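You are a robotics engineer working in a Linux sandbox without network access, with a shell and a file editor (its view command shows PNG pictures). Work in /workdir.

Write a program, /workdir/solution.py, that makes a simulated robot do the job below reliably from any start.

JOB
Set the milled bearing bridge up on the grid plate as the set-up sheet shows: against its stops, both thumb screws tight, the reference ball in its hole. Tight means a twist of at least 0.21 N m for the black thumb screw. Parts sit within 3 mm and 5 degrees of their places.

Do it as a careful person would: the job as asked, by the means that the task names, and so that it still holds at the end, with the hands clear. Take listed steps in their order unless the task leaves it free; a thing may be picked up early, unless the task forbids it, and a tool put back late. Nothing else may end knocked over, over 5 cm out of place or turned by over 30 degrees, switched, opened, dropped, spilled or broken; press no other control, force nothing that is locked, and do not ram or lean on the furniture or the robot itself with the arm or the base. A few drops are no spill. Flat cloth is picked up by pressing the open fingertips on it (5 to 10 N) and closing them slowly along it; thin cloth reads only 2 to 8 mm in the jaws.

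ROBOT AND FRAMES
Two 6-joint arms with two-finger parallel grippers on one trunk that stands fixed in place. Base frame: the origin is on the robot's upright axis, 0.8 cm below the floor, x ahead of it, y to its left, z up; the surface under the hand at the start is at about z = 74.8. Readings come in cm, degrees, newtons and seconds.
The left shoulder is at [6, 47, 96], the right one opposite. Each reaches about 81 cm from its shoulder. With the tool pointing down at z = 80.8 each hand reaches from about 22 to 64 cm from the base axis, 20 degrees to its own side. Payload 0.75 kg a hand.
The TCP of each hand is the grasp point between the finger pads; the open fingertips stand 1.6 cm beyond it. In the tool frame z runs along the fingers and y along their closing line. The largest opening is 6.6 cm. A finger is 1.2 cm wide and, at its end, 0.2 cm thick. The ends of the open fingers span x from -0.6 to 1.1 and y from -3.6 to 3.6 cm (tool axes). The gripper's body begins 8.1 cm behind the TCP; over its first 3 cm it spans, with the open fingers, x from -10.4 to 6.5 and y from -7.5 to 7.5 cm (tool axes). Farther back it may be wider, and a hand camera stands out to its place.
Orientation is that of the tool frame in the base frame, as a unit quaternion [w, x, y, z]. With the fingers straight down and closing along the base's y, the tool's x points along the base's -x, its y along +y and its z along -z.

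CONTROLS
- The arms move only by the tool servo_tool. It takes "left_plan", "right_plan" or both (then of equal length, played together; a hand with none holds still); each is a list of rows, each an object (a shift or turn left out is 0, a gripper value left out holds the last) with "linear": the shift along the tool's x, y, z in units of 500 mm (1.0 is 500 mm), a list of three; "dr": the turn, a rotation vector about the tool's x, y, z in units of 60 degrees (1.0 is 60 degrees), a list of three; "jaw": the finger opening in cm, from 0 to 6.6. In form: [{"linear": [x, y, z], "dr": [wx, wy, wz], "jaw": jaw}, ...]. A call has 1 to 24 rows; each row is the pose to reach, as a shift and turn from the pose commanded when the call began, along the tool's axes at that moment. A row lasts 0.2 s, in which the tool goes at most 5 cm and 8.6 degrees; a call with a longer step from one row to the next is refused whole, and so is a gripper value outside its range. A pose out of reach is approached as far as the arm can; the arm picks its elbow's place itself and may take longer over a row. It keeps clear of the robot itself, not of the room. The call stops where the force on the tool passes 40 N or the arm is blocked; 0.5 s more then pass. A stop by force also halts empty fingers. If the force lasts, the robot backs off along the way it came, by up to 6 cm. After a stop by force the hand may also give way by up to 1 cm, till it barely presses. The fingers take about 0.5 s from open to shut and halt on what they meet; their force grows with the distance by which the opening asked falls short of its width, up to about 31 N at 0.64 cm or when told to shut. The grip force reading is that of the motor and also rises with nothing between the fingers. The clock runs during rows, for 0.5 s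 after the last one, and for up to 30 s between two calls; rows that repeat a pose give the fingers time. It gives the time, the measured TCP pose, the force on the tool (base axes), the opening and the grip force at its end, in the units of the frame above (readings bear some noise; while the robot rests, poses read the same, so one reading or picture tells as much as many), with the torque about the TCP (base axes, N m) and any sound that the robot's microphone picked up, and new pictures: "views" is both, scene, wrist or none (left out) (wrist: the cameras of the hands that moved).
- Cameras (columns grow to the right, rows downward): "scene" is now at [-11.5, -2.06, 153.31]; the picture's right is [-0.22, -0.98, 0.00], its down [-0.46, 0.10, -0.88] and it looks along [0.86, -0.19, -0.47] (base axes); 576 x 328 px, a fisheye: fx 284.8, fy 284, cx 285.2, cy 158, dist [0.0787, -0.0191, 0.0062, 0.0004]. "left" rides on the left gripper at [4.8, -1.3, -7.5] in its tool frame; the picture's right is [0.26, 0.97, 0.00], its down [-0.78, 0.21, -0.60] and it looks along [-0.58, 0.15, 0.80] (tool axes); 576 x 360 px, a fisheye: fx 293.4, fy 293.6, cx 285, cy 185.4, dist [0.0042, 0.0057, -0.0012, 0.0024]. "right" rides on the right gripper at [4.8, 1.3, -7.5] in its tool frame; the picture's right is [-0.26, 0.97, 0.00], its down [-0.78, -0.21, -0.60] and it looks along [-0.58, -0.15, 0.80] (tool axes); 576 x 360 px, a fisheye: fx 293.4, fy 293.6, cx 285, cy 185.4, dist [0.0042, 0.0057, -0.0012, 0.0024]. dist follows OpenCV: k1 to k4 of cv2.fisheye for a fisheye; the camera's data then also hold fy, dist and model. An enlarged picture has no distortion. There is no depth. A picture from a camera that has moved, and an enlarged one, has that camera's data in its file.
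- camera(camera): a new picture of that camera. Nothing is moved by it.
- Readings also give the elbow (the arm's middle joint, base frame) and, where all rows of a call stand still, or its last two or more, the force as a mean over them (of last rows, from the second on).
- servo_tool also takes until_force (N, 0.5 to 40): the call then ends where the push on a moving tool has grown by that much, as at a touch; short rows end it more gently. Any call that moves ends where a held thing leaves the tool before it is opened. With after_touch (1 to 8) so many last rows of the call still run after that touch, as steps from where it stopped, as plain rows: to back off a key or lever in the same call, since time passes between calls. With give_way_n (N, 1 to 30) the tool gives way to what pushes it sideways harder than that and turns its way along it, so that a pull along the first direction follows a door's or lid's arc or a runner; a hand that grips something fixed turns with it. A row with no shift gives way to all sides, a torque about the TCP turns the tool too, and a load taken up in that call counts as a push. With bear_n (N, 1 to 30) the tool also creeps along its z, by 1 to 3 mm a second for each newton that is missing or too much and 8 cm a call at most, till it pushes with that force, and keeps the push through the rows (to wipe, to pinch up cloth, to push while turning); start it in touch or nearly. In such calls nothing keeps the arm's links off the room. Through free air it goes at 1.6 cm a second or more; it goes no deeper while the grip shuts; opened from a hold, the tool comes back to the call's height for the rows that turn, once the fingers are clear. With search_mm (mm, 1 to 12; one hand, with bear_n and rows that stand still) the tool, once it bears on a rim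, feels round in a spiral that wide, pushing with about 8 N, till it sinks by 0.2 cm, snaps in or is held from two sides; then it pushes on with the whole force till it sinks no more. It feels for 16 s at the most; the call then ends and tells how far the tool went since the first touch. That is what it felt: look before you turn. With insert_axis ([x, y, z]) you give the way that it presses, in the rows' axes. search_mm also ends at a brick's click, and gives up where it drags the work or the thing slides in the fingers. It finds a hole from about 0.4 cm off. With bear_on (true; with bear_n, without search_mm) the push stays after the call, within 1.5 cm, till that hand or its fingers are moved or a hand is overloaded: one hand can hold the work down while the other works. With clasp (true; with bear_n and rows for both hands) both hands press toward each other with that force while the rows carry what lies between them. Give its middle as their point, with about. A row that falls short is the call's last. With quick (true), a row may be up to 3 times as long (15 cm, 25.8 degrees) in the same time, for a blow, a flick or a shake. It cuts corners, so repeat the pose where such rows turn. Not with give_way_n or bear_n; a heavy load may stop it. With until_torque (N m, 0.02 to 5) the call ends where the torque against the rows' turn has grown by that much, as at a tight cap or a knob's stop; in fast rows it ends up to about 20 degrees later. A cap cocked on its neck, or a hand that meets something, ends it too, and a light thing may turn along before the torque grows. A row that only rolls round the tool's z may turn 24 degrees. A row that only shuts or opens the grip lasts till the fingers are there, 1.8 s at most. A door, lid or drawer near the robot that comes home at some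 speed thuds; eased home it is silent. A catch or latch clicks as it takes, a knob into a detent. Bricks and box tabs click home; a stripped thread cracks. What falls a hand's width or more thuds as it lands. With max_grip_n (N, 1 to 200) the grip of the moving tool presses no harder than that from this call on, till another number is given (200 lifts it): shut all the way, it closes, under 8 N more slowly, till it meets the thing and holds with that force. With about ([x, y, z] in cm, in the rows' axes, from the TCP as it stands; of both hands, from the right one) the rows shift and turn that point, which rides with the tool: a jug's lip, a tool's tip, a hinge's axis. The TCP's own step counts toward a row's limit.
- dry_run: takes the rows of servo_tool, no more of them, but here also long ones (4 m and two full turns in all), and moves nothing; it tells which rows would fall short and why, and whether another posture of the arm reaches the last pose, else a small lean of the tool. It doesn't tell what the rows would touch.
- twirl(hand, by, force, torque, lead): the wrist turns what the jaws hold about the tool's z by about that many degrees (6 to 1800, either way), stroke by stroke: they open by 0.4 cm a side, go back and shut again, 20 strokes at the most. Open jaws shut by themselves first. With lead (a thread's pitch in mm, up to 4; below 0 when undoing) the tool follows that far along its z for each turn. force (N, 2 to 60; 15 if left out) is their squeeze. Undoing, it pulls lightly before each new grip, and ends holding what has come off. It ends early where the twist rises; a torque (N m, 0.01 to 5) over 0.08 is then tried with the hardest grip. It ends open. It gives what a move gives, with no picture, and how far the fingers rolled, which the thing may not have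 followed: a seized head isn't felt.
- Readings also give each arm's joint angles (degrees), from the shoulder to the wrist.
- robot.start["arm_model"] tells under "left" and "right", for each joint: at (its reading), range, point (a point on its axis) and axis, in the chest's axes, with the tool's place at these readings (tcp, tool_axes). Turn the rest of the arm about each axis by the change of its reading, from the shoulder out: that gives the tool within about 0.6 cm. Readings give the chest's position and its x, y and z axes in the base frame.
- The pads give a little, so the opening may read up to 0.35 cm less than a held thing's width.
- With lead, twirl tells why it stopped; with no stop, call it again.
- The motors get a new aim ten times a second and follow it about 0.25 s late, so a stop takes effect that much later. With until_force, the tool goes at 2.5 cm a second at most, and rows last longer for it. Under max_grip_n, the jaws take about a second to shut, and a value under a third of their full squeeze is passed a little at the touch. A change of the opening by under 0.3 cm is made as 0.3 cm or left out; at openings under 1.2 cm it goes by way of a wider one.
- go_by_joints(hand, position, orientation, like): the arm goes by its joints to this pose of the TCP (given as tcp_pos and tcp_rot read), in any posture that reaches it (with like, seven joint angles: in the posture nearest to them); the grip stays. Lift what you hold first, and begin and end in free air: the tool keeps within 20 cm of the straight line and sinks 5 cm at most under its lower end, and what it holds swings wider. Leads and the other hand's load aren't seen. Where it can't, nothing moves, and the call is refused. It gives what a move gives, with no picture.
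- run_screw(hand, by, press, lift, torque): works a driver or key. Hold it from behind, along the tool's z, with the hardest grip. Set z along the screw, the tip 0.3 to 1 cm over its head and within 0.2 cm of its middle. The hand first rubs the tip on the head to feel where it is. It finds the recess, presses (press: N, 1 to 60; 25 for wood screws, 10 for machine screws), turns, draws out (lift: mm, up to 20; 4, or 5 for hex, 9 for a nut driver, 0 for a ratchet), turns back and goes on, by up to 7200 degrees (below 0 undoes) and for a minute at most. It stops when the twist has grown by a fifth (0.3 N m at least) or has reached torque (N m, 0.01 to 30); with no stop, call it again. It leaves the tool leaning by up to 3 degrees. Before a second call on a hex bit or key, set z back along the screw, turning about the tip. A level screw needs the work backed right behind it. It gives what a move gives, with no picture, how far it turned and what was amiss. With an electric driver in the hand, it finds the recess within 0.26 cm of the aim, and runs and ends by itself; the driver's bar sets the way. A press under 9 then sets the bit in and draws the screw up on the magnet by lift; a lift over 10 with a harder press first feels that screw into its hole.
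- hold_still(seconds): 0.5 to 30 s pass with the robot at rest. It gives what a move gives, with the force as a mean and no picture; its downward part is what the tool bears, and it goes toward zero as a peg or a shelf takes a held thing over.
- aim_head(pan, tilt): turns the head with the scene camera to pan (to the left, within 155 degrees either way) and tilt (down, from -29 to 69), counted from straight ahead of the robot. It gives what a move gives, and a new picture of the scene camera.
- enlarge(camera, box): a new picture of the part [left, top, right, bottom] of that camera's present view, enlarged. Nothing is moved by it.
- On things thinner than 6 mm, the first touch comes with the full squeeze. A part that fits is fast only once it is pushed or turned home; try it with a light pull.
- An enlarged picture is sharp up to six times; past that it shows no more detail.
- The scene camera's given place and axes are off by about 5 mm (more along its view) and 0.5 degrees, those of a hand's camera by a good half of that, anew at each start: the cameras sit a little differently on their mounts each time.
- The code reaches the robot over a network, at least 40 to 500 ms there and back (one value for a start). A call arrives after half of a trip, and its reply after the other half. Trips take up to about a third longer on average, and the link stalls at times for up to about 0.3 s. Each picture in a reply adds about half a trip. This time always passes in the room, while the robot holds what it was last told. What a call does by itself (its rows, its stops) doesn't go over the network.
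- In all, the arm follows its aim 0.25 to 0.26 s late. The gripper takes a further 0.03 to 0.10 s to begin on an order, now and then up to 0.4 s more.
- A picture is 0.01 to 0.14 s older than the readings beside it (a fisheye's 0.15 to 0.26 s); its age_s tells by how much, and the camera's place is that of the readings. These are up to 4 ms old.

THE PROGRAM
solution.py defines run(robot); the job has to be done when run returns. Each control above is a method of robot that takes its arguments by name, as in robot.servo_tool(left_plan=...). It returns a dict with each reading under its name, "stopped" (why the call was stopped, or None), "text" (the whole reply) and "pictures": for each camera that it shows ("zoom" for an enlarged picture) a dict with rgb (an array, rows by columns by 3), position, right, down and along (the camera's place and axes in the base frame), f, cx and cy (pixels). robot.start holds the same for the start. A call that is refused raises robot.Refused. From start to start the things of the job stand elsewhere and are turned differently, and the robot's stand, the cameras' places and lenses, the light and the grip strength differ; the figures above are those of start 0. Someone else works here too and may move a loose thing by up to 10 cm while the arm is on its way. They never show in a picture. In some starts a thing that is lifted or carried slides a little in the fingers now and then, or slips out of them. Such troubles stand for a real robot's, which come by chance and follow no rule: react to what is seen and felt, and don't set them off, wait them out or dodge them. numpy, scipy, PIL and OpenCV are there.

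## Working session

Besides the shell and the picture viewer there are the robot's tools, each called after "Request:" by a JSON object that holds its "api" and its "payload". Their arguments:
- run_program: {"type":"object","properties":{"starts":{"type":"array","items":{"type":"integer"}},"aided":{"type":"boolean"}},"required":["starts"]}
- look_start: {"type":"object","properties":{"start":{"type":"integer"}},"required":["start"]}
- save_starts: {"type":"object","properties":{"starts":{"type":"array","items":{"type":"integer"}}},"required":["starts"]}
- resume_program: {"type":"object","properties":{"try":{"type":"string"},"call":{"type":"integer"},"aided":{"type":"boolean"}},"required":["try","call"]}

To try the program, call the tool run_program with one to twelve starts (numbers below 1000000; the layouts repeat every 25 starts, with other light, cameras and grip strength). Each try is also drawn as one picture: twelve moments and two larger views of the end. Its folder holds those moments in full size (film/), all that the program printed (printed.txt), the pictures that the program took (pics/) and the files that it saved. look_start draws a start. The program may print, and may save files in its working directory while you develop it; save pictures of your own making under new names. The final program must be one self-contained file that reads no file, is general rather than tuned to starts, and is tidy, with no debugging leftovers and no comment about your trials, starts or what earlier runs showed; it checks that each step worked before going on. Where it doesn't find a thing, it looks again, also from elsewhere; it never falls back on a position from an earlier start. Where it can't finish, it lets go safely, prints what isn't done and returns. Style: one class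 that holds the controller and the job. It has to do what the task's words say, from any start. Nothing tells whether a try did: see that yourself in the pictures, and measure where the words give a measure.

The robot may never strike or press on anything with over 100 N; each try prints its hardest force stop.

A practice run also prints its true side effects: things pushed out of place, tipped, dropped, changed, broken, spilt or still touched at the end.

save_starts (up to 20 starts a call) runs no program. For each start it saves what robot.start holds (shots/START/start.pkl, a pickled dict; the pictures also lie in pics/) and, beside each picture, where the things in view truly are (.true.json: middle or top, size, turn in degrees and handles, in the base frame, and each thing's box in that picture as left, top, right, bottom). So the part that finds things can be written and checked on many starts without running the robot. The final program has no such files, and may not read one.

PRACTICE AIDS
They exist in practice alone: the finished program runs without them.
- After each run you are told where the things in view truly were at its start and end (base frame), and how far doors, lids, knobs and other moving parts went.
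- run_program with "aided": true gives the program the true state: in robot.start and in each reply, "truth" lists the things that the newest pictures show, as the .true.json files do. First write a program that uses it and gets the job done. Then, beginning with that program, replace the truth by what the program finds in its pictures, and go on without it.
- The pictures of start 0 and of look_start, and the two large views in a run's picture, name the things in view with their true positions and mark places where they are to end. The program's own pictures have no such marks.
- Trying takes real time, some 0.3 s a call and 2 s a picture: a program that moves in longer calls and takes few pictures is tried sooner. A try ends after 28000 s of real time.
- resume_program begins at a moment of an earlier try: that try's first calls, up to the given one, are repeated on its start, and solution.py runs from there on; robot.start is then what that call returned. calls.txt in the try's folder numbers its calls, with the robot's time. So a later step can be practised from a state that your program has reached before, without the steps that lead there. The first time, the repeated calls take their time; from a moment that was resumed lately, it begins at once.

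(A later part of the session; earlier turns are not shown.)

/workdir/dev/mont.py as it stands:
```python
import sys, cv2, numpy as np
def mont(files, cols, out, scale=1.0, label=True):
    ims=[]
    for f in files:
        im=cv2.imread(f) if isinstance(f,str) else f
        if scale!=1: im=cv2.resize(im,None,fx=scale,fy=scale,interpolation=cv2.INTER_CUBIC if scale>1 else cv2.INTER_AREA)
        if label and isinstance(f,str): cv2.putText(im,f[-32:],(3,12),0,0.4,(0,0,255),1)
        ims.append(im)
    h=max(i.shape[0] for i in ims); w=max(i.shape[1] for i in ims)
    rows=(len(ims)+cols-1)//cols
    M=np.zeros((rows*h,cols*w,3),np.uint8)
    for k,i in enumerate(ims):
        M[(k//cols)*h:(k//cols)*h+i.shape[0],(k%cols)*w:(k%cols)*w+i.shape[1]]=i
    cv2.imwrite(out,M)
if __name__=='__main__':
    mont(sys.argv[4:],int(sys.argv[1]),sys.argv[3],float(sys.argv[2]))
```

```bash
cd /workdir && ls -la . dev dev/src runs && cat dev/build.sh && for f in dev/src/*.py; do echo "=== $f"; cat $f; done
```

```text
.:
total 52
drwxr-xr-x  8 agent agent  4096 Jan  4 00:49 .
drwxr-xr-x 22 root  root   4096 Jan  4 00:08 ..
drwxr-xr-x  2 agent agent  4096 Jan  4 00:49 __pycache__
drwxr-xr-x  3 agent agent  4096 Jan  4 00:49 dev
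drwxr-xr-x  2 agent agent  4096 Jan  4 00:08 pics
drwxr-xr-x 15 agent agent  4096 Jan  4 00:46 runs
drwxr-xr-x 27 agent agent  4096 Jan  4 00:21 shots
-rw-r--r--  1 agent agent 16798 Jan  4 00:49 solution.py
drwxr-xr-x  3 agent agent  4096 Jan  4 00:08 start0

dev:
total 76
drwxr-xr-x 3 agent agent  4096 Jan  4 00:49 .
drwxr-xr-x 8 agent agent  4096 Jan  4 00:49 ..
-rw-r--r-- 1 agent agent  1971 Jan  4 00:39 an1.py
-rw-r--r-- 1 agent agent   348 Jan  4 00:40 an2.py
-rw-r--r-- 1 agent agent  1123 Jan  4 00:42 an3.py
-rw-r--r-- 1 agent agent   825 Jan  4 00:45 an4.py
-rw-r--r-- 1 agent agent   680 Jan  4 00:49 an5.py
-rwxr-xr-x 1 agent agent   214 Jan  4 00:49 build.sh
-rw-r--r-- 1 agent agent  4312 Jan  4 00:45 core.py
-rw-r--r-- 1 agent agent  2106 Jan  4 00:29 geo0.py
-rw-r--r-- 1 agent agent  2587 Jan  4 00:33 lib0.py
-rw-r--r-- 1 agent agent   773 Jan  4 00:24 mont.py
-rw-r--r-- 1 agent agent 16798 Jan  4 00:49 sol.py
drwxr-xr-x 2 agent agent  4096 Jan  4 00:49 src

dev/src:
total 36
drwxr-xr-x 2 agent agent 4096 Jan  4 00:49 .
drwxr-xr-x 3 agent agent 4096 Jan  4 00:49 ..
-rw-r--r-- 1 agent agent  503 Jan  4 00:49 00_head.py
-rw-r--r-- 1 agent agent 4704 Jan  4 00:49 10_geom.py
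-rw-r--r-- 1 agent agent 6151 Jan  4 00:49 20_shapes.py
-rw-r--r-- 1 agent agent 5440 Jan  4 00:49 30_vision.py

runs:
total 60
drwxr-xr-x 15 agent agent 4096 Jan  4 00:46 .
drwxr-xr-x  8 agent agent 4096 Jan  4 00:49 ..
drwxr-xr-x  3 agent agent 4096 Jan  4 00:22 003_start1
drwxr-xr-x  4 agent agent 4096 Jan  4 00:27 004_start14
drwxr-xr-x  4 agent agent 4096 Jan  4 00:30 005_start1
drwxr-xr-x  4 agent agent 4096 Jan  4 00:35 006_start1
drwxr-xr-x  4 agent agent 4096 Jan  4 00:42 007_start1
drwxr-xr-x  4 agent agent 4096 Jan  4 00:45 008_start1
drwxr-xr-x  4 agent agent 4096 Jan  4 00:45 008_start2
drwxr-xr-x  4 agent agent 4096 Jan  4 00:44 008_start4
drwxr-xr-x  4 agent agent 4096 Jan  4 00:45 008_start9
drwxr-xr-x  4 agent agent 4096 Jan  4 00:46 009_start11
drwxr-xr-x  4 agent agent 4096 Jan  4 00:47 009_start14
drwxr-xr-x  4 agent agent 4096 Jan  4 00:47 009_start20
drwxr-xr-x  4 agent agent 4096 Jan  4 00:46 009_start5
#!/bin/bash
# usage: build.sh [experiment file]
cd /workdir
cat dev/src/*.py > dev/sol.py
cp dev/sol.py solution.py
if [ -n "$1" ]; then cat dev/harness.py "$1" >> solution.py; fi
python3 -m py_compile solution.py
=== dev/src/00_head.py
"""Sets the bearing bridge up on the grid plate, as the set-up sheet shows.

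Lengths are in cm and angles in degrees. Poses are 4 x 4 matrices in the plate's frame: origin in the
middle of the hole grid on the plate's top, x from column A to H, y from row 1 to 5, z up.
"""
from itertools import product
from types import SimpleNamespace as Record

import cv2
import numpy as np
from scipy.optimize import least_squares
from scipy.spatial import ConvexHull
from scipy.spatial.transform import Rotation

=== dev/src/10_geom.py

# ---------------------------------------------------------------- poses

def rot(axis, angle):
    """Rotation matrix about x, y or z; an array of angles gives an array of matrices."""
    angle = np.radians(angle)
    k = "xyz".index(axis)
    i, j = (k + 1) % 3, (k + 2) % 3
    R = np.zeros(np.shape(angle) + (3, 3))
    R[..., k, k] = 1
    R[..., i, i] = R[..., j, j] = np.cos(angle)
    R[..., j, i] = np.sin(angle)
    R[..., i, j] = -R[..., j, i]
    return R


def frame(place=(0, 0, 0), R=np.eye(3)):
    T = np.zeros(np.broadcast_shapes(np.shape(place)[:-1], R.shape[:-2]) + (4, 4))
    T[..., :3, :3], T[..., :3, 3], T[..., 3, 3] = R, place, 1
    return T


def inverse(T):
    return np.linalg.inv(T)


def at(T, points):
    return np.asarray(points, float) @ T[:3, :3].T + T[:3, 3]


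def turn_vector(R):
    return Rotation.from_matrix(R).as_rotvec(degrees=True)


def nudge(six):
    """The pose that shifts by the first three numbers and turns by the last three."""
    return frame(six[:3], Rotation.from_rotvec(np.array(six[3:], float), degrees=True).as_matrix())


def length(v):
    return np.linalg.norm(v, axis=-1)


def unit(v):
    return v / (length(v)[..., None] + 1e-12)


def wrap(angle):
    return (angle + 180) % 360 - 180


def bearing(v):
    return np.degrees(np.arctan2(v[..., 1], v[..., 0]))


def lean(T):
    return np.degrees(np.arccos(np.clip(T[2, 2], -1, 1)))


def raised(T, height):
    return frame([0, 0, height]) @ T


def pointing(heading, tilt):
    """Tool orientation: fingers tilted from straight down toward the heading, closing line level."""
    return rot("z", heading) @ rot("y", -np.asarray(tilt)) @ np.diag([-1.0, 1, -1])


def between(A, B, step=2.0, turn=5.0):
    """Poses on the straight way from A (left out) to B."""
    shift, swing = B[:3, 3] - A[:3, 3], turn_vector(B[:3, :3] @ A[:3, :3].T)
    count = int(max(length(shift) / step, length(swing) / turn)) + 1
    part = np.arange(1, count + 1)[:, None] / count
    return frame(A[:3, 3] + part * shift, Rotation.from_rotvec(part * swing, degrees=True).as_matrix() @ A[:3, :3])


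# ---------------------------------------------------------------- the arms

UPPER_ARM = np.array([5.955, 0, 30.0])
FOREARM, HAND = 30.0, 19.974
FLANGE = np.array([[0, 0, 1.0], [0, 1, 0], [-1, 0, 0]])
LOWEST_AIM = np.array([-173, -100, 17, -173, -103, -173])
HIGHEST_AIM = np.array([173, 69.3, 176, 173, 124, 173])
GIVE = np.array([0.6, 0.3, 0.3, 2.0, 1.0, 2.0])          # degrees that a joint yields per N m


def forward(q):
    """Tool pose, counted from the shoulder, at the joint angles q."""
    R = rot("z", q[..., 0]) @ rot("y", q[..., 1])
    place = R @ UPPER_ARM
    R = R @ rot("y", q[..., 2] - 90)
    place = place + R[..., 0] * FOREARM
    R = R @ rot("x", q[..., 3]) @ rot("y", q[..., 4]) @ rot("x", q[..., 5])
    return frame(place + R[..., 0] * HAND, R @ FLANGE)


def backward(T):
    """Joint angles (elbow up, wrist bent down) for a tool pose; NaN where it is out of reach."""
    wrist = T[..., :3, 3] - T[..., :3, 2] * HAND
    upper, span = length(UPPER_ARM), length(wrist)
    crank = np.degrees(np.arctan2(UPPER_ARM[0], UPPER_ARM[2]))
    with np.errstate(invalid="ignore"):
        rise = np.arcsin(wrist[..., 2] / span) + np.arccos((upper**2 + span**2 - FOREARM**2) / (2 * upper * span))
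        bend = np.arccos((upper**2 + FOREARM**2 - span**2) / (2 * upper * FOREARM))
    waist, shoulder, elbow = bearing(wrist), 90 - crank - np.degrees(rise), 180 + crank - np.degrees(bend)
    M = rot("y", 90 - shoulder - elbow) @ rot("z", -waist) @ T[..., :3, :3] @ FLANGE.T
    wrist = [np.arctan2(M[..., 1, 0], -M[..., 2, 0]), np.arccos(np.clip(M[..., 0, 0], -1, 1)),
             np.arctan2(M[..., 0, 1], M[..., 0, 2])]
    return np.stack([waist, shoulder, elbow, *np.degrees(wrist)], -1)


def weight_torques(q):
    """Torque (N m) with which the arm's own weight turns each joint."""
    upper, slope = rot("y", q[..., 1]), rot("y", q[..., 1] + q[..., 2] - 90)
    roll = slope @ rot("x", q[..., 3])
    hand = np.cross(roll @ rot("y", q[..., 4]) @ rot("x", q[..., 5]) @ [10.4, 0, 1.7], [0, 0, -0.0944])
    elbow = 4.19 * slope[..., 0, 0] + hand[..., 1]
    shoulder = (upper @ [1.153, 0, 6.752])[..., 0] + elbow
    none = np.zeros_like(elbow)
    return np.stack([none, shoulder, elbow, (hand * roll[..., 0]).sum(-1), (hand * roll[..., 1]).sum(-1), none], -1)


def trailing(torques, way):
    """How far each joint comes to rest from its aim, under these torques, after moving that way."""
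    sag = np.array([0, 0.135, 0.11, 0.7, 0.25, 0]) * torques
    friction = np.array([0.12, 0.2, 0.17, 0.13, 0.18, 0.12]) + 0.075 * np.abs(torques)
    return sag - way * friction

=== dev/src/20_shapes.py

# ---------------------------------------------------------------- shapes

def solid(points, colour=None):
    """Convex solid: its planes, and its edges with the normals of the two faces that meet there."""
    points = np.asarray(points, float)
    hull = ConvexHull(points)
    ends, faces = [], []
    for face, neighbours in enumerate(hull.neighbors):
        for k, other in enumerate(neighbours):
            normals = hull.equations[[face, other], :3]
            if face < other and normals[0] @ normals[1] < 0.9999:
                ends.append(points[np.delete(hull.simplices[face], k)])
                faces.append(normals)
    middle = (points.min(0) + points.max(0)) / 2
    return Record(planes=np.unique(hull.equations.round(5), axis=0), ends=np.array(ends), faces=np.array(faces),
                  corners=points[hull.vertices], middle=middle, radius=length(points - middle).max(), colour=colour)


def box(xs, ys, zs, colour=None):
    return solid(list(product(xs, ys, zs)), colour)


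def circle(radius, x, y, z, count=32):
    return rot("z", np.arange(count) * 360 / count) @ [radius * 1.002, 0, 0] + [x, y, z]


def turned(profile, colour=None, x=0, y=0):
    """Solid of revolution about an upright axis, from pairs of radius and height."""
    return solid(np.concatenate([circle(radius, x, y, z) for radius, z in profile]), colour)


def shape(*solids, rings=()):
    """A thing's solids, and the rims (radius, x, y, z) of the holes in its top."""
    return Record(solids=solids, rings=rings)


def finger(side, gap):
    outline = [(-0.22, 1.6, 0, 0.15), (0.78, 1.6, 0, 0.15), (-2.3, -3.6, 0.52, 2.5), (1.75, -3.6, 0.52, 2.5),
               (-2.95, -5.2, 0.68, 2.75), (2.04, -5.2, 0.68, 2.75)]
    blade = [(x, side * (gap / 2 + y), z) for x, z, *faces in outline for y in faces]
    root = box((-2.95, 2.75), (side * (gap / 2 + 0.6), side * (gap / 2 + 2.8)), (-7.0, -4.0))
    return solid(blade), root


SPIGOT = turned([(0.28, -1.05), (0.39, -0.93), (0.39, 0)])
SHAPES = {
    "support": shape(turned([(0.8, 0), (0.8, 1.92), (0.72, 2.0)], "blue"), SPIGOT),
    "pin": shape(turned([(0.6, 0), (0.6, 3.8), (0.45, 4.0)], "red"), SPIGOT),
    "ball": shape(turned([(1.25 * np.sin(a), 4.7 - 1.25 * np.cos(a)) for a in np.linspace(0.1, 3.04, 16)]),
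                  turned([(0.8, 0), (0.8, 1.5), (0.3, 2.6)]), turned([(0.3, 2.6), (0.3, 3.6)]), SPIGOT),
    "clamp": shape(box((-0.9, 5.4), (-1, 1), (3.2, 4.2), "yellow"), box((-0.9, 0.9), (-1, 1), (0, 3.2), "yellow"),
                   SPIGOT, rings=[(0.5, 3, 0, 4.2)]),
    "screw": shape(turned([(1.4, 0.5), (1.4, 1.9)], "black"), turned([(0.8, 0), (0.8, 0.5)], "black"),
                   turned([(0.3, -5.0), (0.39, -4.9), (0.39, 0)])),
    "bridge": shape(box((-6.85, 6.85), (-2.9, 2.9), (0, 1.2)), turned([(2.1, 1.2), (2.1, 3.2)], x=2.2),
                    box((-1.6, 0.3), (-0.4, 0.4), (1.2, 2.1)),
                    rings=[(1.3, 2.2, 0, 3.2), (0.45, -2.9, 1.25, 1.2), (0.45, -2.9, -1.25, 1.2)]),
    "plate": shape(box((-13.3, 13.3), (-8.8, 8.3), (-2, 0))),
}
HOLES = {f"{letter}{row + 1}": np.array([3 * (column - 3.5), 3 * (row - 2), 0])
         for column, letter in enumerate("ABCDEFGH") for row in range(5)}
GRID = np.array(list(HOLES.values()))
BORE, CHAMFER = 0.41, 0.1


def body(kind, pose):
    return Record(kind=kind, shape=SHAPES[kind], pose=pose)


def distance_to(bodies, points, far=3.0):
    """Distance of each point from the nearest body (below 0 inside), cut off at far."""
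    flat = points.reshape(-1, 3)
    nearest = np.full(len(flat), far)
    for thing in bodies:
        local = at(inverse(thing.pose), flat)
        for piece in thing.shape.solids:
            near = np.flatnonzero(length(local - piece.middle) < piece.radius + far)
            outside = (local[near] @ piece.planes[:, :3].T + piece.planes[:, 3]).max(1)
            nearest[near] = np.minimum(nearest[near], outside)
    return nearest.reshape(points.shape[:-1])


def hidden_by(bodies, eye, points, margin):
    """Which points the bodies, grown by the margin, hide from the eye."""
    hidden = np.zeros(len(points), bool)
    for thing in bodies:
        back = inverse(thing.pose)
        start, ends = at(back, eye), at(back, points)
        for piece in thing.shape.solids:
            height = piece.planes[:, :3] @ start + piece.planes[:, 3] - margin
            slope = (ends - start) @ piece.planes[:, :3].T
            cut = -height / np.where(np.abs(slope) < 1e-9, 1e-9, slope)
            enter, leave = np.where(slope < 0, cut, 0).max(1), np.where(slope >= 0, cut, 1).min(1)
            hidden |= enter < np.minimum(leave, 1 - 3 * max(margin, 0) / length(ends - start))
    return hidden


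def outline(thing, eye, spacing):
    """Points on the thing's edges that face the eye, in its own frame.

    With each come the edge's direction, the way out of the silhouette (zero on inner edges) and its colour.
    """
    eye = at(inverse(thing.pose), eye)
    edges = []
    for piece in thing.shape.solids:
        facing = np.einsum("efk,ek->ef", piece.faces, eye - piece.ends[:, 0]) > 0
        rim = facing[:, 0] != facing[:, 1]
        crease = facing.all(1) & ((piece.faces[:, 0] * piece.faces[:, 1]).sum(1) < 0.5)
        keep = rim | crease
        edges.append((piece.ends[keep], (piece.faces.sum(1) * rim[:, None])[keep], piece.colour))
    for radius, x, y, z in thing.shape.rings:
        if eye[2] > z + 1:
            ring = circle(radius, x, y, z)
            edges.append((np.stack([ring, np.roll(ring, 1, 0)], 1), np.zeros_like(ring), None))
    points, along, out, colours = [], [], [], []
    for ends, outward, colour in edges:
        spans = ends[:, 1] - ends[:, 0]
        total = np.cumsum(length(spans))
        marks = np.arange(spacing / 2, total[-1], spacing) if len(total) else np.zeros(0)
        k = np.searchsorted(total, marks)
        points.append(ends[k, 1] - unit(spans[k]) * (total[k] - marks)[:, None])
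        along.append(unit(spans[k]))
        out.append(outward[k])
        colours += [colour or ""] * len(k)
    return np.concatenate(points), np.concatenate(along), np.concatenate(out), np.array(colours)

=== dev/src/30_vision.py

# ---------------------------------------------------------------- pictures

def picture(data):
    """A picture with its lens; `given` is the camera's pose in the base frame as the robot tells it."""
    U, _, V = np.linalg.svd(np.array([data["right"], data["down"], data["along"]]).T)
    return Record(rgb=np.asarray(data["rgb"], np.float32), given=frame(data["position"], U @ V), pose=None,
                  focal=np.array([data["f"], data.get("fy", data["f"])]),
                  centre=np.array([data["cx"], data["cy"]]) - PIXEL_ZERO,
                  fisheye=np.array(data["dist"]) if data.get("model") == "fisheye" else None, screens=[])


PIXEL_ZERO = 0.0


def swell(shot, angle):
    return 1 + sum(k * angle ** (2 * n + 2) for n, k in enumerate(shot.fisheye))


def pixels(shot, points, pose=None):
    P = at(inverse(shot.pose if pose is None else pose), points)
    if shot.fisheye is None:
        return shot.centre + shot.focal * P[..., :2] / np.maximum(P[..., 2:], 1e-3)
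    angle = np.arctan2(length(P[..., :2]), P[..., 2])
    return shot.centre + shot.focal * unit(P[..., :2]) * (angle * swell(shot, angle))[..., None]


def rays(shot, spots):
    flat = (np.asarray(spots, float) - shot.centre) / shot.focal
    if shot.fisheye is None:
        angle = np.arctan(length(flat))
    else:
        angle = length(flat)
        for _ in range(8):
            angle = length(flat) / swell(shot, angle)
    return np.concatenate([unit(flat) * np.sin(angle)[..., None], np.cos(angle)[..., None]], -1) @ shot.pose[:3, :3].T


def on_level(shot, spots, height):
    """Where the rays through these pixels meet the level plane at that height."""
    way, eye = rays(shot, spots), shot.pose[:3, 3]
    return eye + way * (height - eye[2]) / way[..., 2:]


def inside(shot, spots, border=0):
    return ((spots >= border) & (spots <= np.array(shot.rgb.shape[1::-1]) - 1 - border)).all(-1)


def sample(image, spots):
    spots = spots.astype(np.float32)
    return cv2.remap(image, spots[..., 0], spots[..., 1], cv2.INTER_LINEAR, borderMode=cv2.BORDER_REPLICATE)


def dark_spots(shot):
    """Middles and areas of the small patches that are much darker than all round them."""
    grey = cv2.GaussianBlur(shot.rgb.mean(2), (0, 0), 0.7)
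    ground = cv2.morphologyEx(cv2.morphologyEx(grey, cv2.MORPH_OPEN, np.ones((7, 7))), cv2.MORPH_CLOSE, np.ones((45, 45)))
    depth = np.clip((0.62 - grey / (ground + 1)) / 0.3, 0, 1)
    count, labels, stats, _ = cv2.connectedComponentsWithStats((depth > 0).astype(np.uint8))
    rows, columns = np.indices(grey.shape)
    area, across, down = (np.bincount(labels.ravel(), (depth * w).ravel(), count) for w in (1, columns, rows))
    whole = inside(shot, stats[:, :2], 1) & inside(shot, stats[:, :2] + stats[:, 2:4] - 1, 1)
    keep = whole & (area > 4) & (area < 3000)
    return np.c_[across, down][keep] / area[keep, None], area[keep]


def grid_view(shot, pose):
    """For a camera at this pose: the point that each hole's dark part centres on, and its area in pixels."""
    away = GRID - pose[:3, 3]
    steep = np.maximum(-away[:, 2], 1e-3) / length(away[:, :2])
    level = unit(away * [1, 1, 0])
    near, far = np.minimum(CHAMFER / steep, CHAMFER), CHAMFER / steep
    points = GRID - level * ((near + far) / 2)[:, None]
    spots = pixels(shot, points, pose)
    a = pixels(shot, points + level * np.maximum(BORE + (near - far) / 2, 0)[:, None], pose) - spots
    b = pixels(shot, points + np.cross(level, [0, 0, BORE]), pose) - spots
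    area = np.pi * np.abs(a[:, 0] * b[:, 1] - a[:, 1] * b[:, 0])
    return points, spots, np.where((steep > 0.27) & inside(shot, spots, 3), area, 0)


def match_grid(shot, spots, areas, pose, tolerances):
    """Refines a camera pose on the plate's holes. Gives the pose, how sure it is, and the holes matched."""
    if len(spots) < 4:
        return None
    for tolerance in tolerances:
        points, expected, area = grid_view(shot, pose)
        apart = length(expected[:, None] - spots)
        misfit = np.abs(np.sqrt(areas) - np.sqrt(area)[:, None]) > 1.2 + (0.08 + 0.02 * tolerance) * np.sqrt(areas)
        apart[misfit | (area[:, None] < 8)] = np.inf
        partner = apart.argmin(1)
        used = (apart.min(1) < tolerance) & (apart.argmin(0)[partner] == np.arange(len(GRID)))
        if used.sum() < 4:
            return None
        fit = least_squares(lambda x: np.r_[(pixels(shot, points[used], pose @ nudge(x)) - spots[partner[used]]).ravel(),
                                            0.2 * x], np.zeros(6), loss="soft_l1", f_scale=0.4)
        pose = pose @ nudge(fit.x)
    error = np.sqrt(np.mean(fit.fun[:-6] ** 2))
    return Record(pose=pose, used=used, error=error, spread=inverse(fit.jac.T @ fit.jac) * max(error, 0.25) ** 2)


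def search_grid(shot, pose, pivot, shift, swing):
    """Matches the grid from many guesses round a rough camera pose and gives the match with the most holes."""
    spots, areas = dark_spots(shot)
    random = np.random.default_rng(0)
    best = None
    for k in range(60):
        guess = frame(pivot) @ nudge(random.normal(size=6) * np.r_[shift, swing] * min(k / 8, 1)) @ frame(-pivot) @ pose
        match = match_grid(shot, spots, areas, guess, (16, 9, 5, 2))
        if match and (best is None or match.used.sum() - 4 * match.error > best.used.sum() - 4 * best.error):
            best = match
            if best.used.sum() >= 37:
                break
    return best
```

```bash
cd /workdir && cat dev/lib0.py && cat dev/core.py && ls runs/006_start1 runs/006_start1/pics | head -100
```

```text
import numpy as np, json, pickle, cv2
from scipy.spatial.transform import Rotation as Rot
def q2R(q): return Rot.from_quat([q[1],q[2],q[3],q[0]]).as_matrix()
def R2q(R):
    x,y,z,w=Rot.from_matrix(R).as_quat(); return [float(w),float(x),float(y),float(z)]
def Rz(a): return Rot.from_euler('z',a,degrees=True).as_matrix()
def Ry(a): return Rot.from_euler('y',a,degrees=True).as_matrix()
def Rx(a): return Rot.from_euler('x',a,degrees=True).as_matrix()
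def toolR(az,tilt): return Rz(az)@Ry(-tilt)@np.diag([-1.,1,-1])
def proj(c,P):
    P=np.atleast_2d(P)-np.array(c['position'])
    x,y,z=P@np.array(c['right']),P@np.array(c['down']),P@np.array(c['along'])
    if c.get('model')=='fisheye':
        r=np.hypot(x,y)+1e-12; t=np.arctan2(r,z); k=c['dist']
        td=t*(1+k[0]*t**2+k[1]*t**4+k[2]*t**6+k[3]*t**8)
        return np.stack([c['cx']+c['f']*td*x/r,c['cy']+c['fy']*td*y/r],1)
    return np.stack([c['cx']+c['f']*x/z,c['cy']+c['f']*y/z],1)
def zoom_at(robot,name,cam,P,half):
    u,v=proj(cam,P)[0]
    return robot.enlarge(camera=name,box=[int(u-half),int(v-half),int(u+half),int(v+half)])
class Dev:
    def __init__(s,robot):
        s.robot=robot; s.r=dict(robot.start); s.log=[]; s.cmd={}
    def call(s,name,tag='',**kw):
        r=getattr(s.robot,name)(**kw)
        s.r.update({k:v for k,v in r.items()})
        s.log.append(dict(name=name,tag=tag,kw=kw,r=r,cmd=dict(s.cmd)))
        return r
    def pose(s,h): return np.array(s.r[h+'_tcp_pos']),q2R(s.r[h+'_tcp_rot'])
    def jump(s,h,p,R):
        s.cmd[h]=(np.array(p,float),R)
        return s.call('go_by_joints',hand=h,position=[float(x) for x in p],orientation=R2q(R))
    def move(s,h,p,R,jaw=None,hold=1,step=3.0,tag='',**kw):
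        p0,R0=s.cmd[h]; d=R0.T@(np.array(p)-p0); w=Rot.from_matrix(R0.T@R).as_rotvec(degrees=True)
        n=int(max(1,np.ceil(np.linalg.norm(d)/step),np.ceil(np.linalg.norm(w)/7)))
        rows=[dict(linear=(d*min(1,i/n)/50).tolist(),dr=(w*min(1,i/n)/60).tolist()) for i in range(1,n+1+hold)]
        if jaw is not None:
            for x in rows: x['jaw']=jaw
        s.cmd[h]=(np.array(p,float),R)
        return s.call('servo_tool',tag,**{h+'_plan':rows},**kw)
    def show(s,h,tag=''):
        p,R=s.pose(h); c,C=s.cmd[h]
        print(tag,h,'t',s.r['time_s'],'cmd',c.round(2),'err',(p-c).round(2),Rot.from_matrix(R@C.T).as_rotvec(degrees=True).round(1),'F',s.r[h+'_wrist_force'],s.r[h+'_ft_torque'],'q',s.r[h+'_joint angles'],'gap',s.r[h+'_finger_gap'],s.r[h+'_finger_force'],s.r['stopped'])
    def save(s): pickle.dump(dict(start=s.robot.start,log=s.log),open('log.pkl','wb'))
import numpy as np, cv2, pickle
from scipy.spatial.transform import Rotation as Rot
from scipy.optimize import least_squares
np.set_printoptions(suppress=True,linewidth=200,precision=2)
def rot(axis,deg):
    c,s=np.cos(np.radians(deg)),np.sin(np.radians(deg))
    i,j={'x':(1,2),'y':(2,0),'z':(0,1)}[axis]
    R=np.eye(3); R[i,i]=R[j,j]=c; R[j,i]=s; R[i,j]=-s
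    return R
def frame(p=(0,0,0),R=np.eye(3)):
    T=np.eye(4); T[:3,:3]=R; T[:3,3]=p; return T
def inv(T): return frame(-T[:3,:3].T@T[:3,3],T[:3,:3].T)
def at(T,P): return np.asarray(P,float)@T[:3,:3].T+T[:3,3]
def rv(w): return Rot.from_rotvec(w,degrees=True).as_matrix()
def vr(R): return Rot.from_matrix(R).as_rotvec(degrees=True)
def q2R(q): return Rot.from_quat([q[1],q[2],q[3],q[0]]).as_matrix()
def toolR(az,tilt): return rot('z',az)@rot('y',-tilt)@np.diag([-1.,1,-1])
class Pic:
    def __init__(s,d):
        s.rgb=np.asarray(d['rgb']); s.f=np.array([d['f'],d.get('fy',d['f'])]); s.c=np.array([d['cx'],d['cy']])-PIX0
        s.k=np.array(d['dist']) if d.get('model')=='fisheye' else None
        U,_,V=np.linalg.svd(np.array([d['right'],d['down'],d['along']]).T)
        s.T=frame(d['position'],U@V)
    def px(s,P):
        P=np.asarray(P,float)
        if s.k is None: return s.c+s.f*P[...,:2]/P[...,2:]
        r=np.hypot(P[...,0],P[...,1])+1e-12; t=np.arctan2(r,P[...,2]); t2=t*t; k=s.k
        return s.c+s.f*P[...,:2]*(t*(1+t2*(k[0]+t2*(k[1]+t2*(k[2]+t2*k[3]))))/r)[...,None]
    def ray(s,uv):
        m=(np.asarray(uv,float)-s.c)/s.f
        if s.k is None:
            d=np.concatenate([m,np.ones(m.shape[:-1]+(1,))],-1); return d/np.linalg.norm(d,axis=-1,keepdims=True)
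        td=np.linalg.norm(m,axis=-1,keepdims=True)+1e-12; t=td.copy(); k=s.k
        for _ in range(8):
            t2=t*t; t=td/(1+t2*(k[0]+t2*(k[1]+t2*(k[2]+t2*k[3]))))
        return np.concatenate([m/td*np.sin(t),np.cos(t)],-1)
PIX0=0.0
SH={'left':np.array([6.,47,96]),'right':np.array([6.,-47,96])}
UP=np.array([5.955,0,30.]); FORE=30.; HAND=19.974
E0=np.array([[0,0,1.],[0,1,0],[-1,0,0]])
def fk(h,q):
    R=rot('z',q[0])@rot('y',q[1]); p=SH[h]+R@UP
    R=R@rot('y',q[2]-90); p=p+R[:,0]*FORE
    R=R@rot('x',q[3])@rot('y',q[4])@rot('x',q[5])
    return frame(p+R[:,0]*HAND,R@E0)
def ik(h,T,near=None):
    w=T[:3,3]-T[:3,2]*HAND-SH[h]
    q0=np.degrees(np.arctan2(w[1],w[0])); r=np.hypot(w[0],w[1]); d=np.linalg.norm(w); a=np.linalg.norm(UP)
    if d>a+FORE: return None
    up=np.degrees(np.arctan2(w[2],r)+np.arccos((a*a+d*d-FORE**2)/(2*a*d)))
    b=np.degrees(np.arctan2(UP[0],UP[2]))
    q1=90-b-up; q2=180+b-np.degrees(np.arccos((a*a+FORE**2-d*d)/(2*a*FORE)))
    M=(rot('z',q0)@rot('y',q1+q2-90)).T@T[:3,:3]@E0.T
    q4=np.degrees(np.arccos(np.clip(M[0,0],-1,1)))
    q3=np.degrees(np.arctan2(M[1,0],-M[2,0])); q5=np.degrees(np.arctan2(M[0,1],M[0,2]))
    return np.array([q0,q1,q2,q3,q4,q5])
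def readq(r,h):
    q=np.array(r[h+'_joint angles'])[[0,1,3,4,5,6]]
    return q*([-1,1,1,-1,1,-1] if h=='left' else 1)
def readT(r,h): return frame(r[h+'_tcp_pos'],q2R(r[h+'_tcp_rot']))
HOLES=np.array([[3*(i-3.5),3*(j-2),0] for i in range(8) for j in range(5)])
def blobs(rgb):
    g=cv2.GaussianBlur(rgb.astype(np.float32).mean(2),(0,0),0.7)
    bg=cv2.morphologyEx(g,cv2.MORPH_CLOSE,cv2.getStructuringElement(cv2.MORPH_ELLIPSE,(41,41)))
    bg=np.minimum(bg,cv2.medianBlur(np.clip(g,0,255).astype(np.uint8),61).astype(np.float32)*1.3)
    m=(g<0.4*bg).astype(np.uint8)
    n,L,st,c=cv2.connectedComponentsWithStats(m)
    H,W=g.shape
    ok=[i for i in range(1,n) if 6<=st[i,4]<2500 and st[i,0]>0 and st[i,1]>0 and st[i,0]+st[i,2]<W and st[i,1]+st[i,3]<H]
    return c[ok],st[ok,4]
def jac(h,q):
    T=fk(h,q); J=np.zeros((6,6))
    for i in range(6):
        d=np.zeros(6); d[i]=1e-3; T2=fk(h,q+d)
        J[:3,i]=(T2[:3,3]-T[:3,3])/1e-3; J[3:,i]=vr(T2[:3,:3]@T[:3,:3].T)/1e-3
    return J
def tau(h,q,r):
    J=jac(h,q); J[:3]*=0.01*180/np.pi
    return J.T@np.r_[r[h+'_wrist_force'],r[h+'_ft_torque']]
def grav(q):
    def E(q):
        R=rot('y',q[1]); e=0.79*(R@[2.07,0,22.6])[2]; p=R@UP
        R=R@rot('y',q[2]-90); e+=0.737*(p+R[:,0]*18.8)[2]; p=p+R[:,0]*30
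        R=R@rot('x',q[3])@rot('y',q[4])@rot('x',q[5]); e+=0.962*(p+R@[10.4,0,1.7])[2]
        return e*0.0981
    return -np.array([(E(q+d)-E(q-d))/np.radians(.2) for d in np.eye(6)*.1])
runs/006_start1:
calls.txt
film
film.png
log.pkl
pics
printed.txt
solution.py

runs/006_start1/pics:
000_left.json
000_left.png
000_right.json
000_right.png
000_scene.json
000_scene.png
003_scene.json
003_scene.png
004_zoom.json
004_zoom.png
005_zoom.json
005_zoom.png
006_zoom.json
006_zoom.png
008_left.json
008_left.png
010_left.json
010_left.png
011_left.json
011_left.png
012_left.json
012_left.png
014_left.json
014_left.png
015_left.json
015_left.png
016_left.json
016_left.png
018_left.json
018_left.png
019_left.json
019_left.png
021_left.json
021_left.png
022_left.json
022_left.png
024_left.json
024_left.png
025_left.json
025_left.png
030_right.json
030_right.png
032_right.json
032_right.png
033_right.json
033_right.png
034_right.json
034_right.png
036_right.json
036_right.png
037_right.json
037_right.png
038_right.json
038_right.png
040_right.json
040_right.png
041_right.json
041_right.png
043_right.json
043_right.png
044_right.json
044_right.png
046_right.json
046_right.png
047_right.json
047_right.png
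050_right.json
050_right.png
051_right.json
051_right.png
052_right.json
052_right.png
054_right.json
054_right.png
055_right.json
055_right.png
056_right.json
056_right.png
058_right.json
058_right.png
059_right.json
059_right.png
060_right.json
060_right.png
062_right.json
062_right.png
063_right.json
063_right.png
064_right.json
064_right.png
```

```bash
cd /workdir && python3 dev/mont.py 3 1.0 /tmp/m.png runs/006_start1/pics/004_zoom.png runs/006_start1/pics/005_zoom.png runs/006_start1/pics/006_zoom.png && cat shots/1/pics/000_scene.true.json | head -150; ls shots/1 shots/1/pics
```

```text
{"time_s": 0.0, "things": [{"name": "blue support", "centre": [49.4, 29.9, 75.6], "size": [1.6, 1.6, 3.1], "yaw": -83.0, "tilt": 0, "foot_top_z": [74.1, 77.2]}, {"name": "red stop pin", "centre": [49.9, 25.8, 76.6], "size": [1.2, 1.2, 5.1], "yaw": -83.0, "tilt": 0, "foot_top_z": [74.0, 79.1]}, {"name": "blue support", "centre": [50.5, 21.6, 75.6], "size": [1.6, 1.6, 3.1], "yaw": -83.0, "tilt": 0, "foot_top_z": [74.1, 77.2]}, {"name": "red stop pin", "centre": [54.2, 30.5, 76.6], "size": [1.2, 1.2, 5.1], "yaw": -83.0, "tilt": 0, "foot_top_z": [74.0, 79.1]}, {"name": "blue support", "centre": [54.7, 26.4, 75.6], "size": [1.6, 1.6, 3.1], "yaw": -83.0, "tilt": 0, "foot_top_z": [74.1, 77.2]}, {"name": "red stop pin", "centre": [55.2, 22.2, 76.6], "size": [1.2, 1.2, 5.1], "yaw": -83.0, "tilt": 0, "foot_top_z": [74.0, 79.1]}, {"name": "reference ball", "centre": [55.7, 18.0, 77.6], "size": [2.5, 2.5, 7.0], "yaw": -83.0, "tilt": 0, "foot_top_z": [74.1, 81.1], "box": [217, 229, 225, 244]}, {"name": "milled bearing bridge", "centre": [47.7, -35.0, 75.0], "size": [13.7, 5.8, 3.2], "yaw": -89.0, "tilt": 0, "foot_top_z": [73.4, 76.6], "box": [354, 245, 397, 265]}, {"name": "yellow clamp", "centre":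 [60.3, -26.6, 76.7], "size": [6.3, 2.0, 5.3], "yaw": -83.0, "tilt": 0, "foot_top_z": [74.1, 79.4], "box": [337, 218, 356, 232]}, {"name": "yellow clamp", "centre": [65.6, -25.9, 76.7], "size": [6.3, 2.0, 5.3], "yaw": -83.0, "tilt": 0, "foot_top_z": [74.1, 79.4], "box": [333, 209, 351, 223]}, {"name": "black thumb screw", "centre": [61.7, -37.8, 77.5], "size": [2.8, 2.8, 6.9], "yaw": -83.0, "tilt": 0, "foot_top_z": [74.1, 81.0], "box": [371, 211, 380, 219]}, {"name": "black thumb screw", "centre": [67.0, -37.2, 77.5], "size": [2.8, 2.8, 6.9], "yaw": -83.0, "tilt": 0, "foot_top_z": [74.1, 81.0], "box": [366, 202, 374, 210]}, {"name": "set-up sheet", "centre": [76.9, 23.3, 86.6], "size": [42.0, 19.3, 26.5], "yaw": -83.0, "tilt": 0, "foot_top_z": [73.4, 99.9], "box": [155, 140, 270, 230]}]}shots/1:
pics
start.pkl

shots/1/pics:
000_left.json
000_left.png
000_left.true.json
000_right.json
000_right.png
000_right.true.json
000_scene.json
000_scene.png
000_scene.true.json
```

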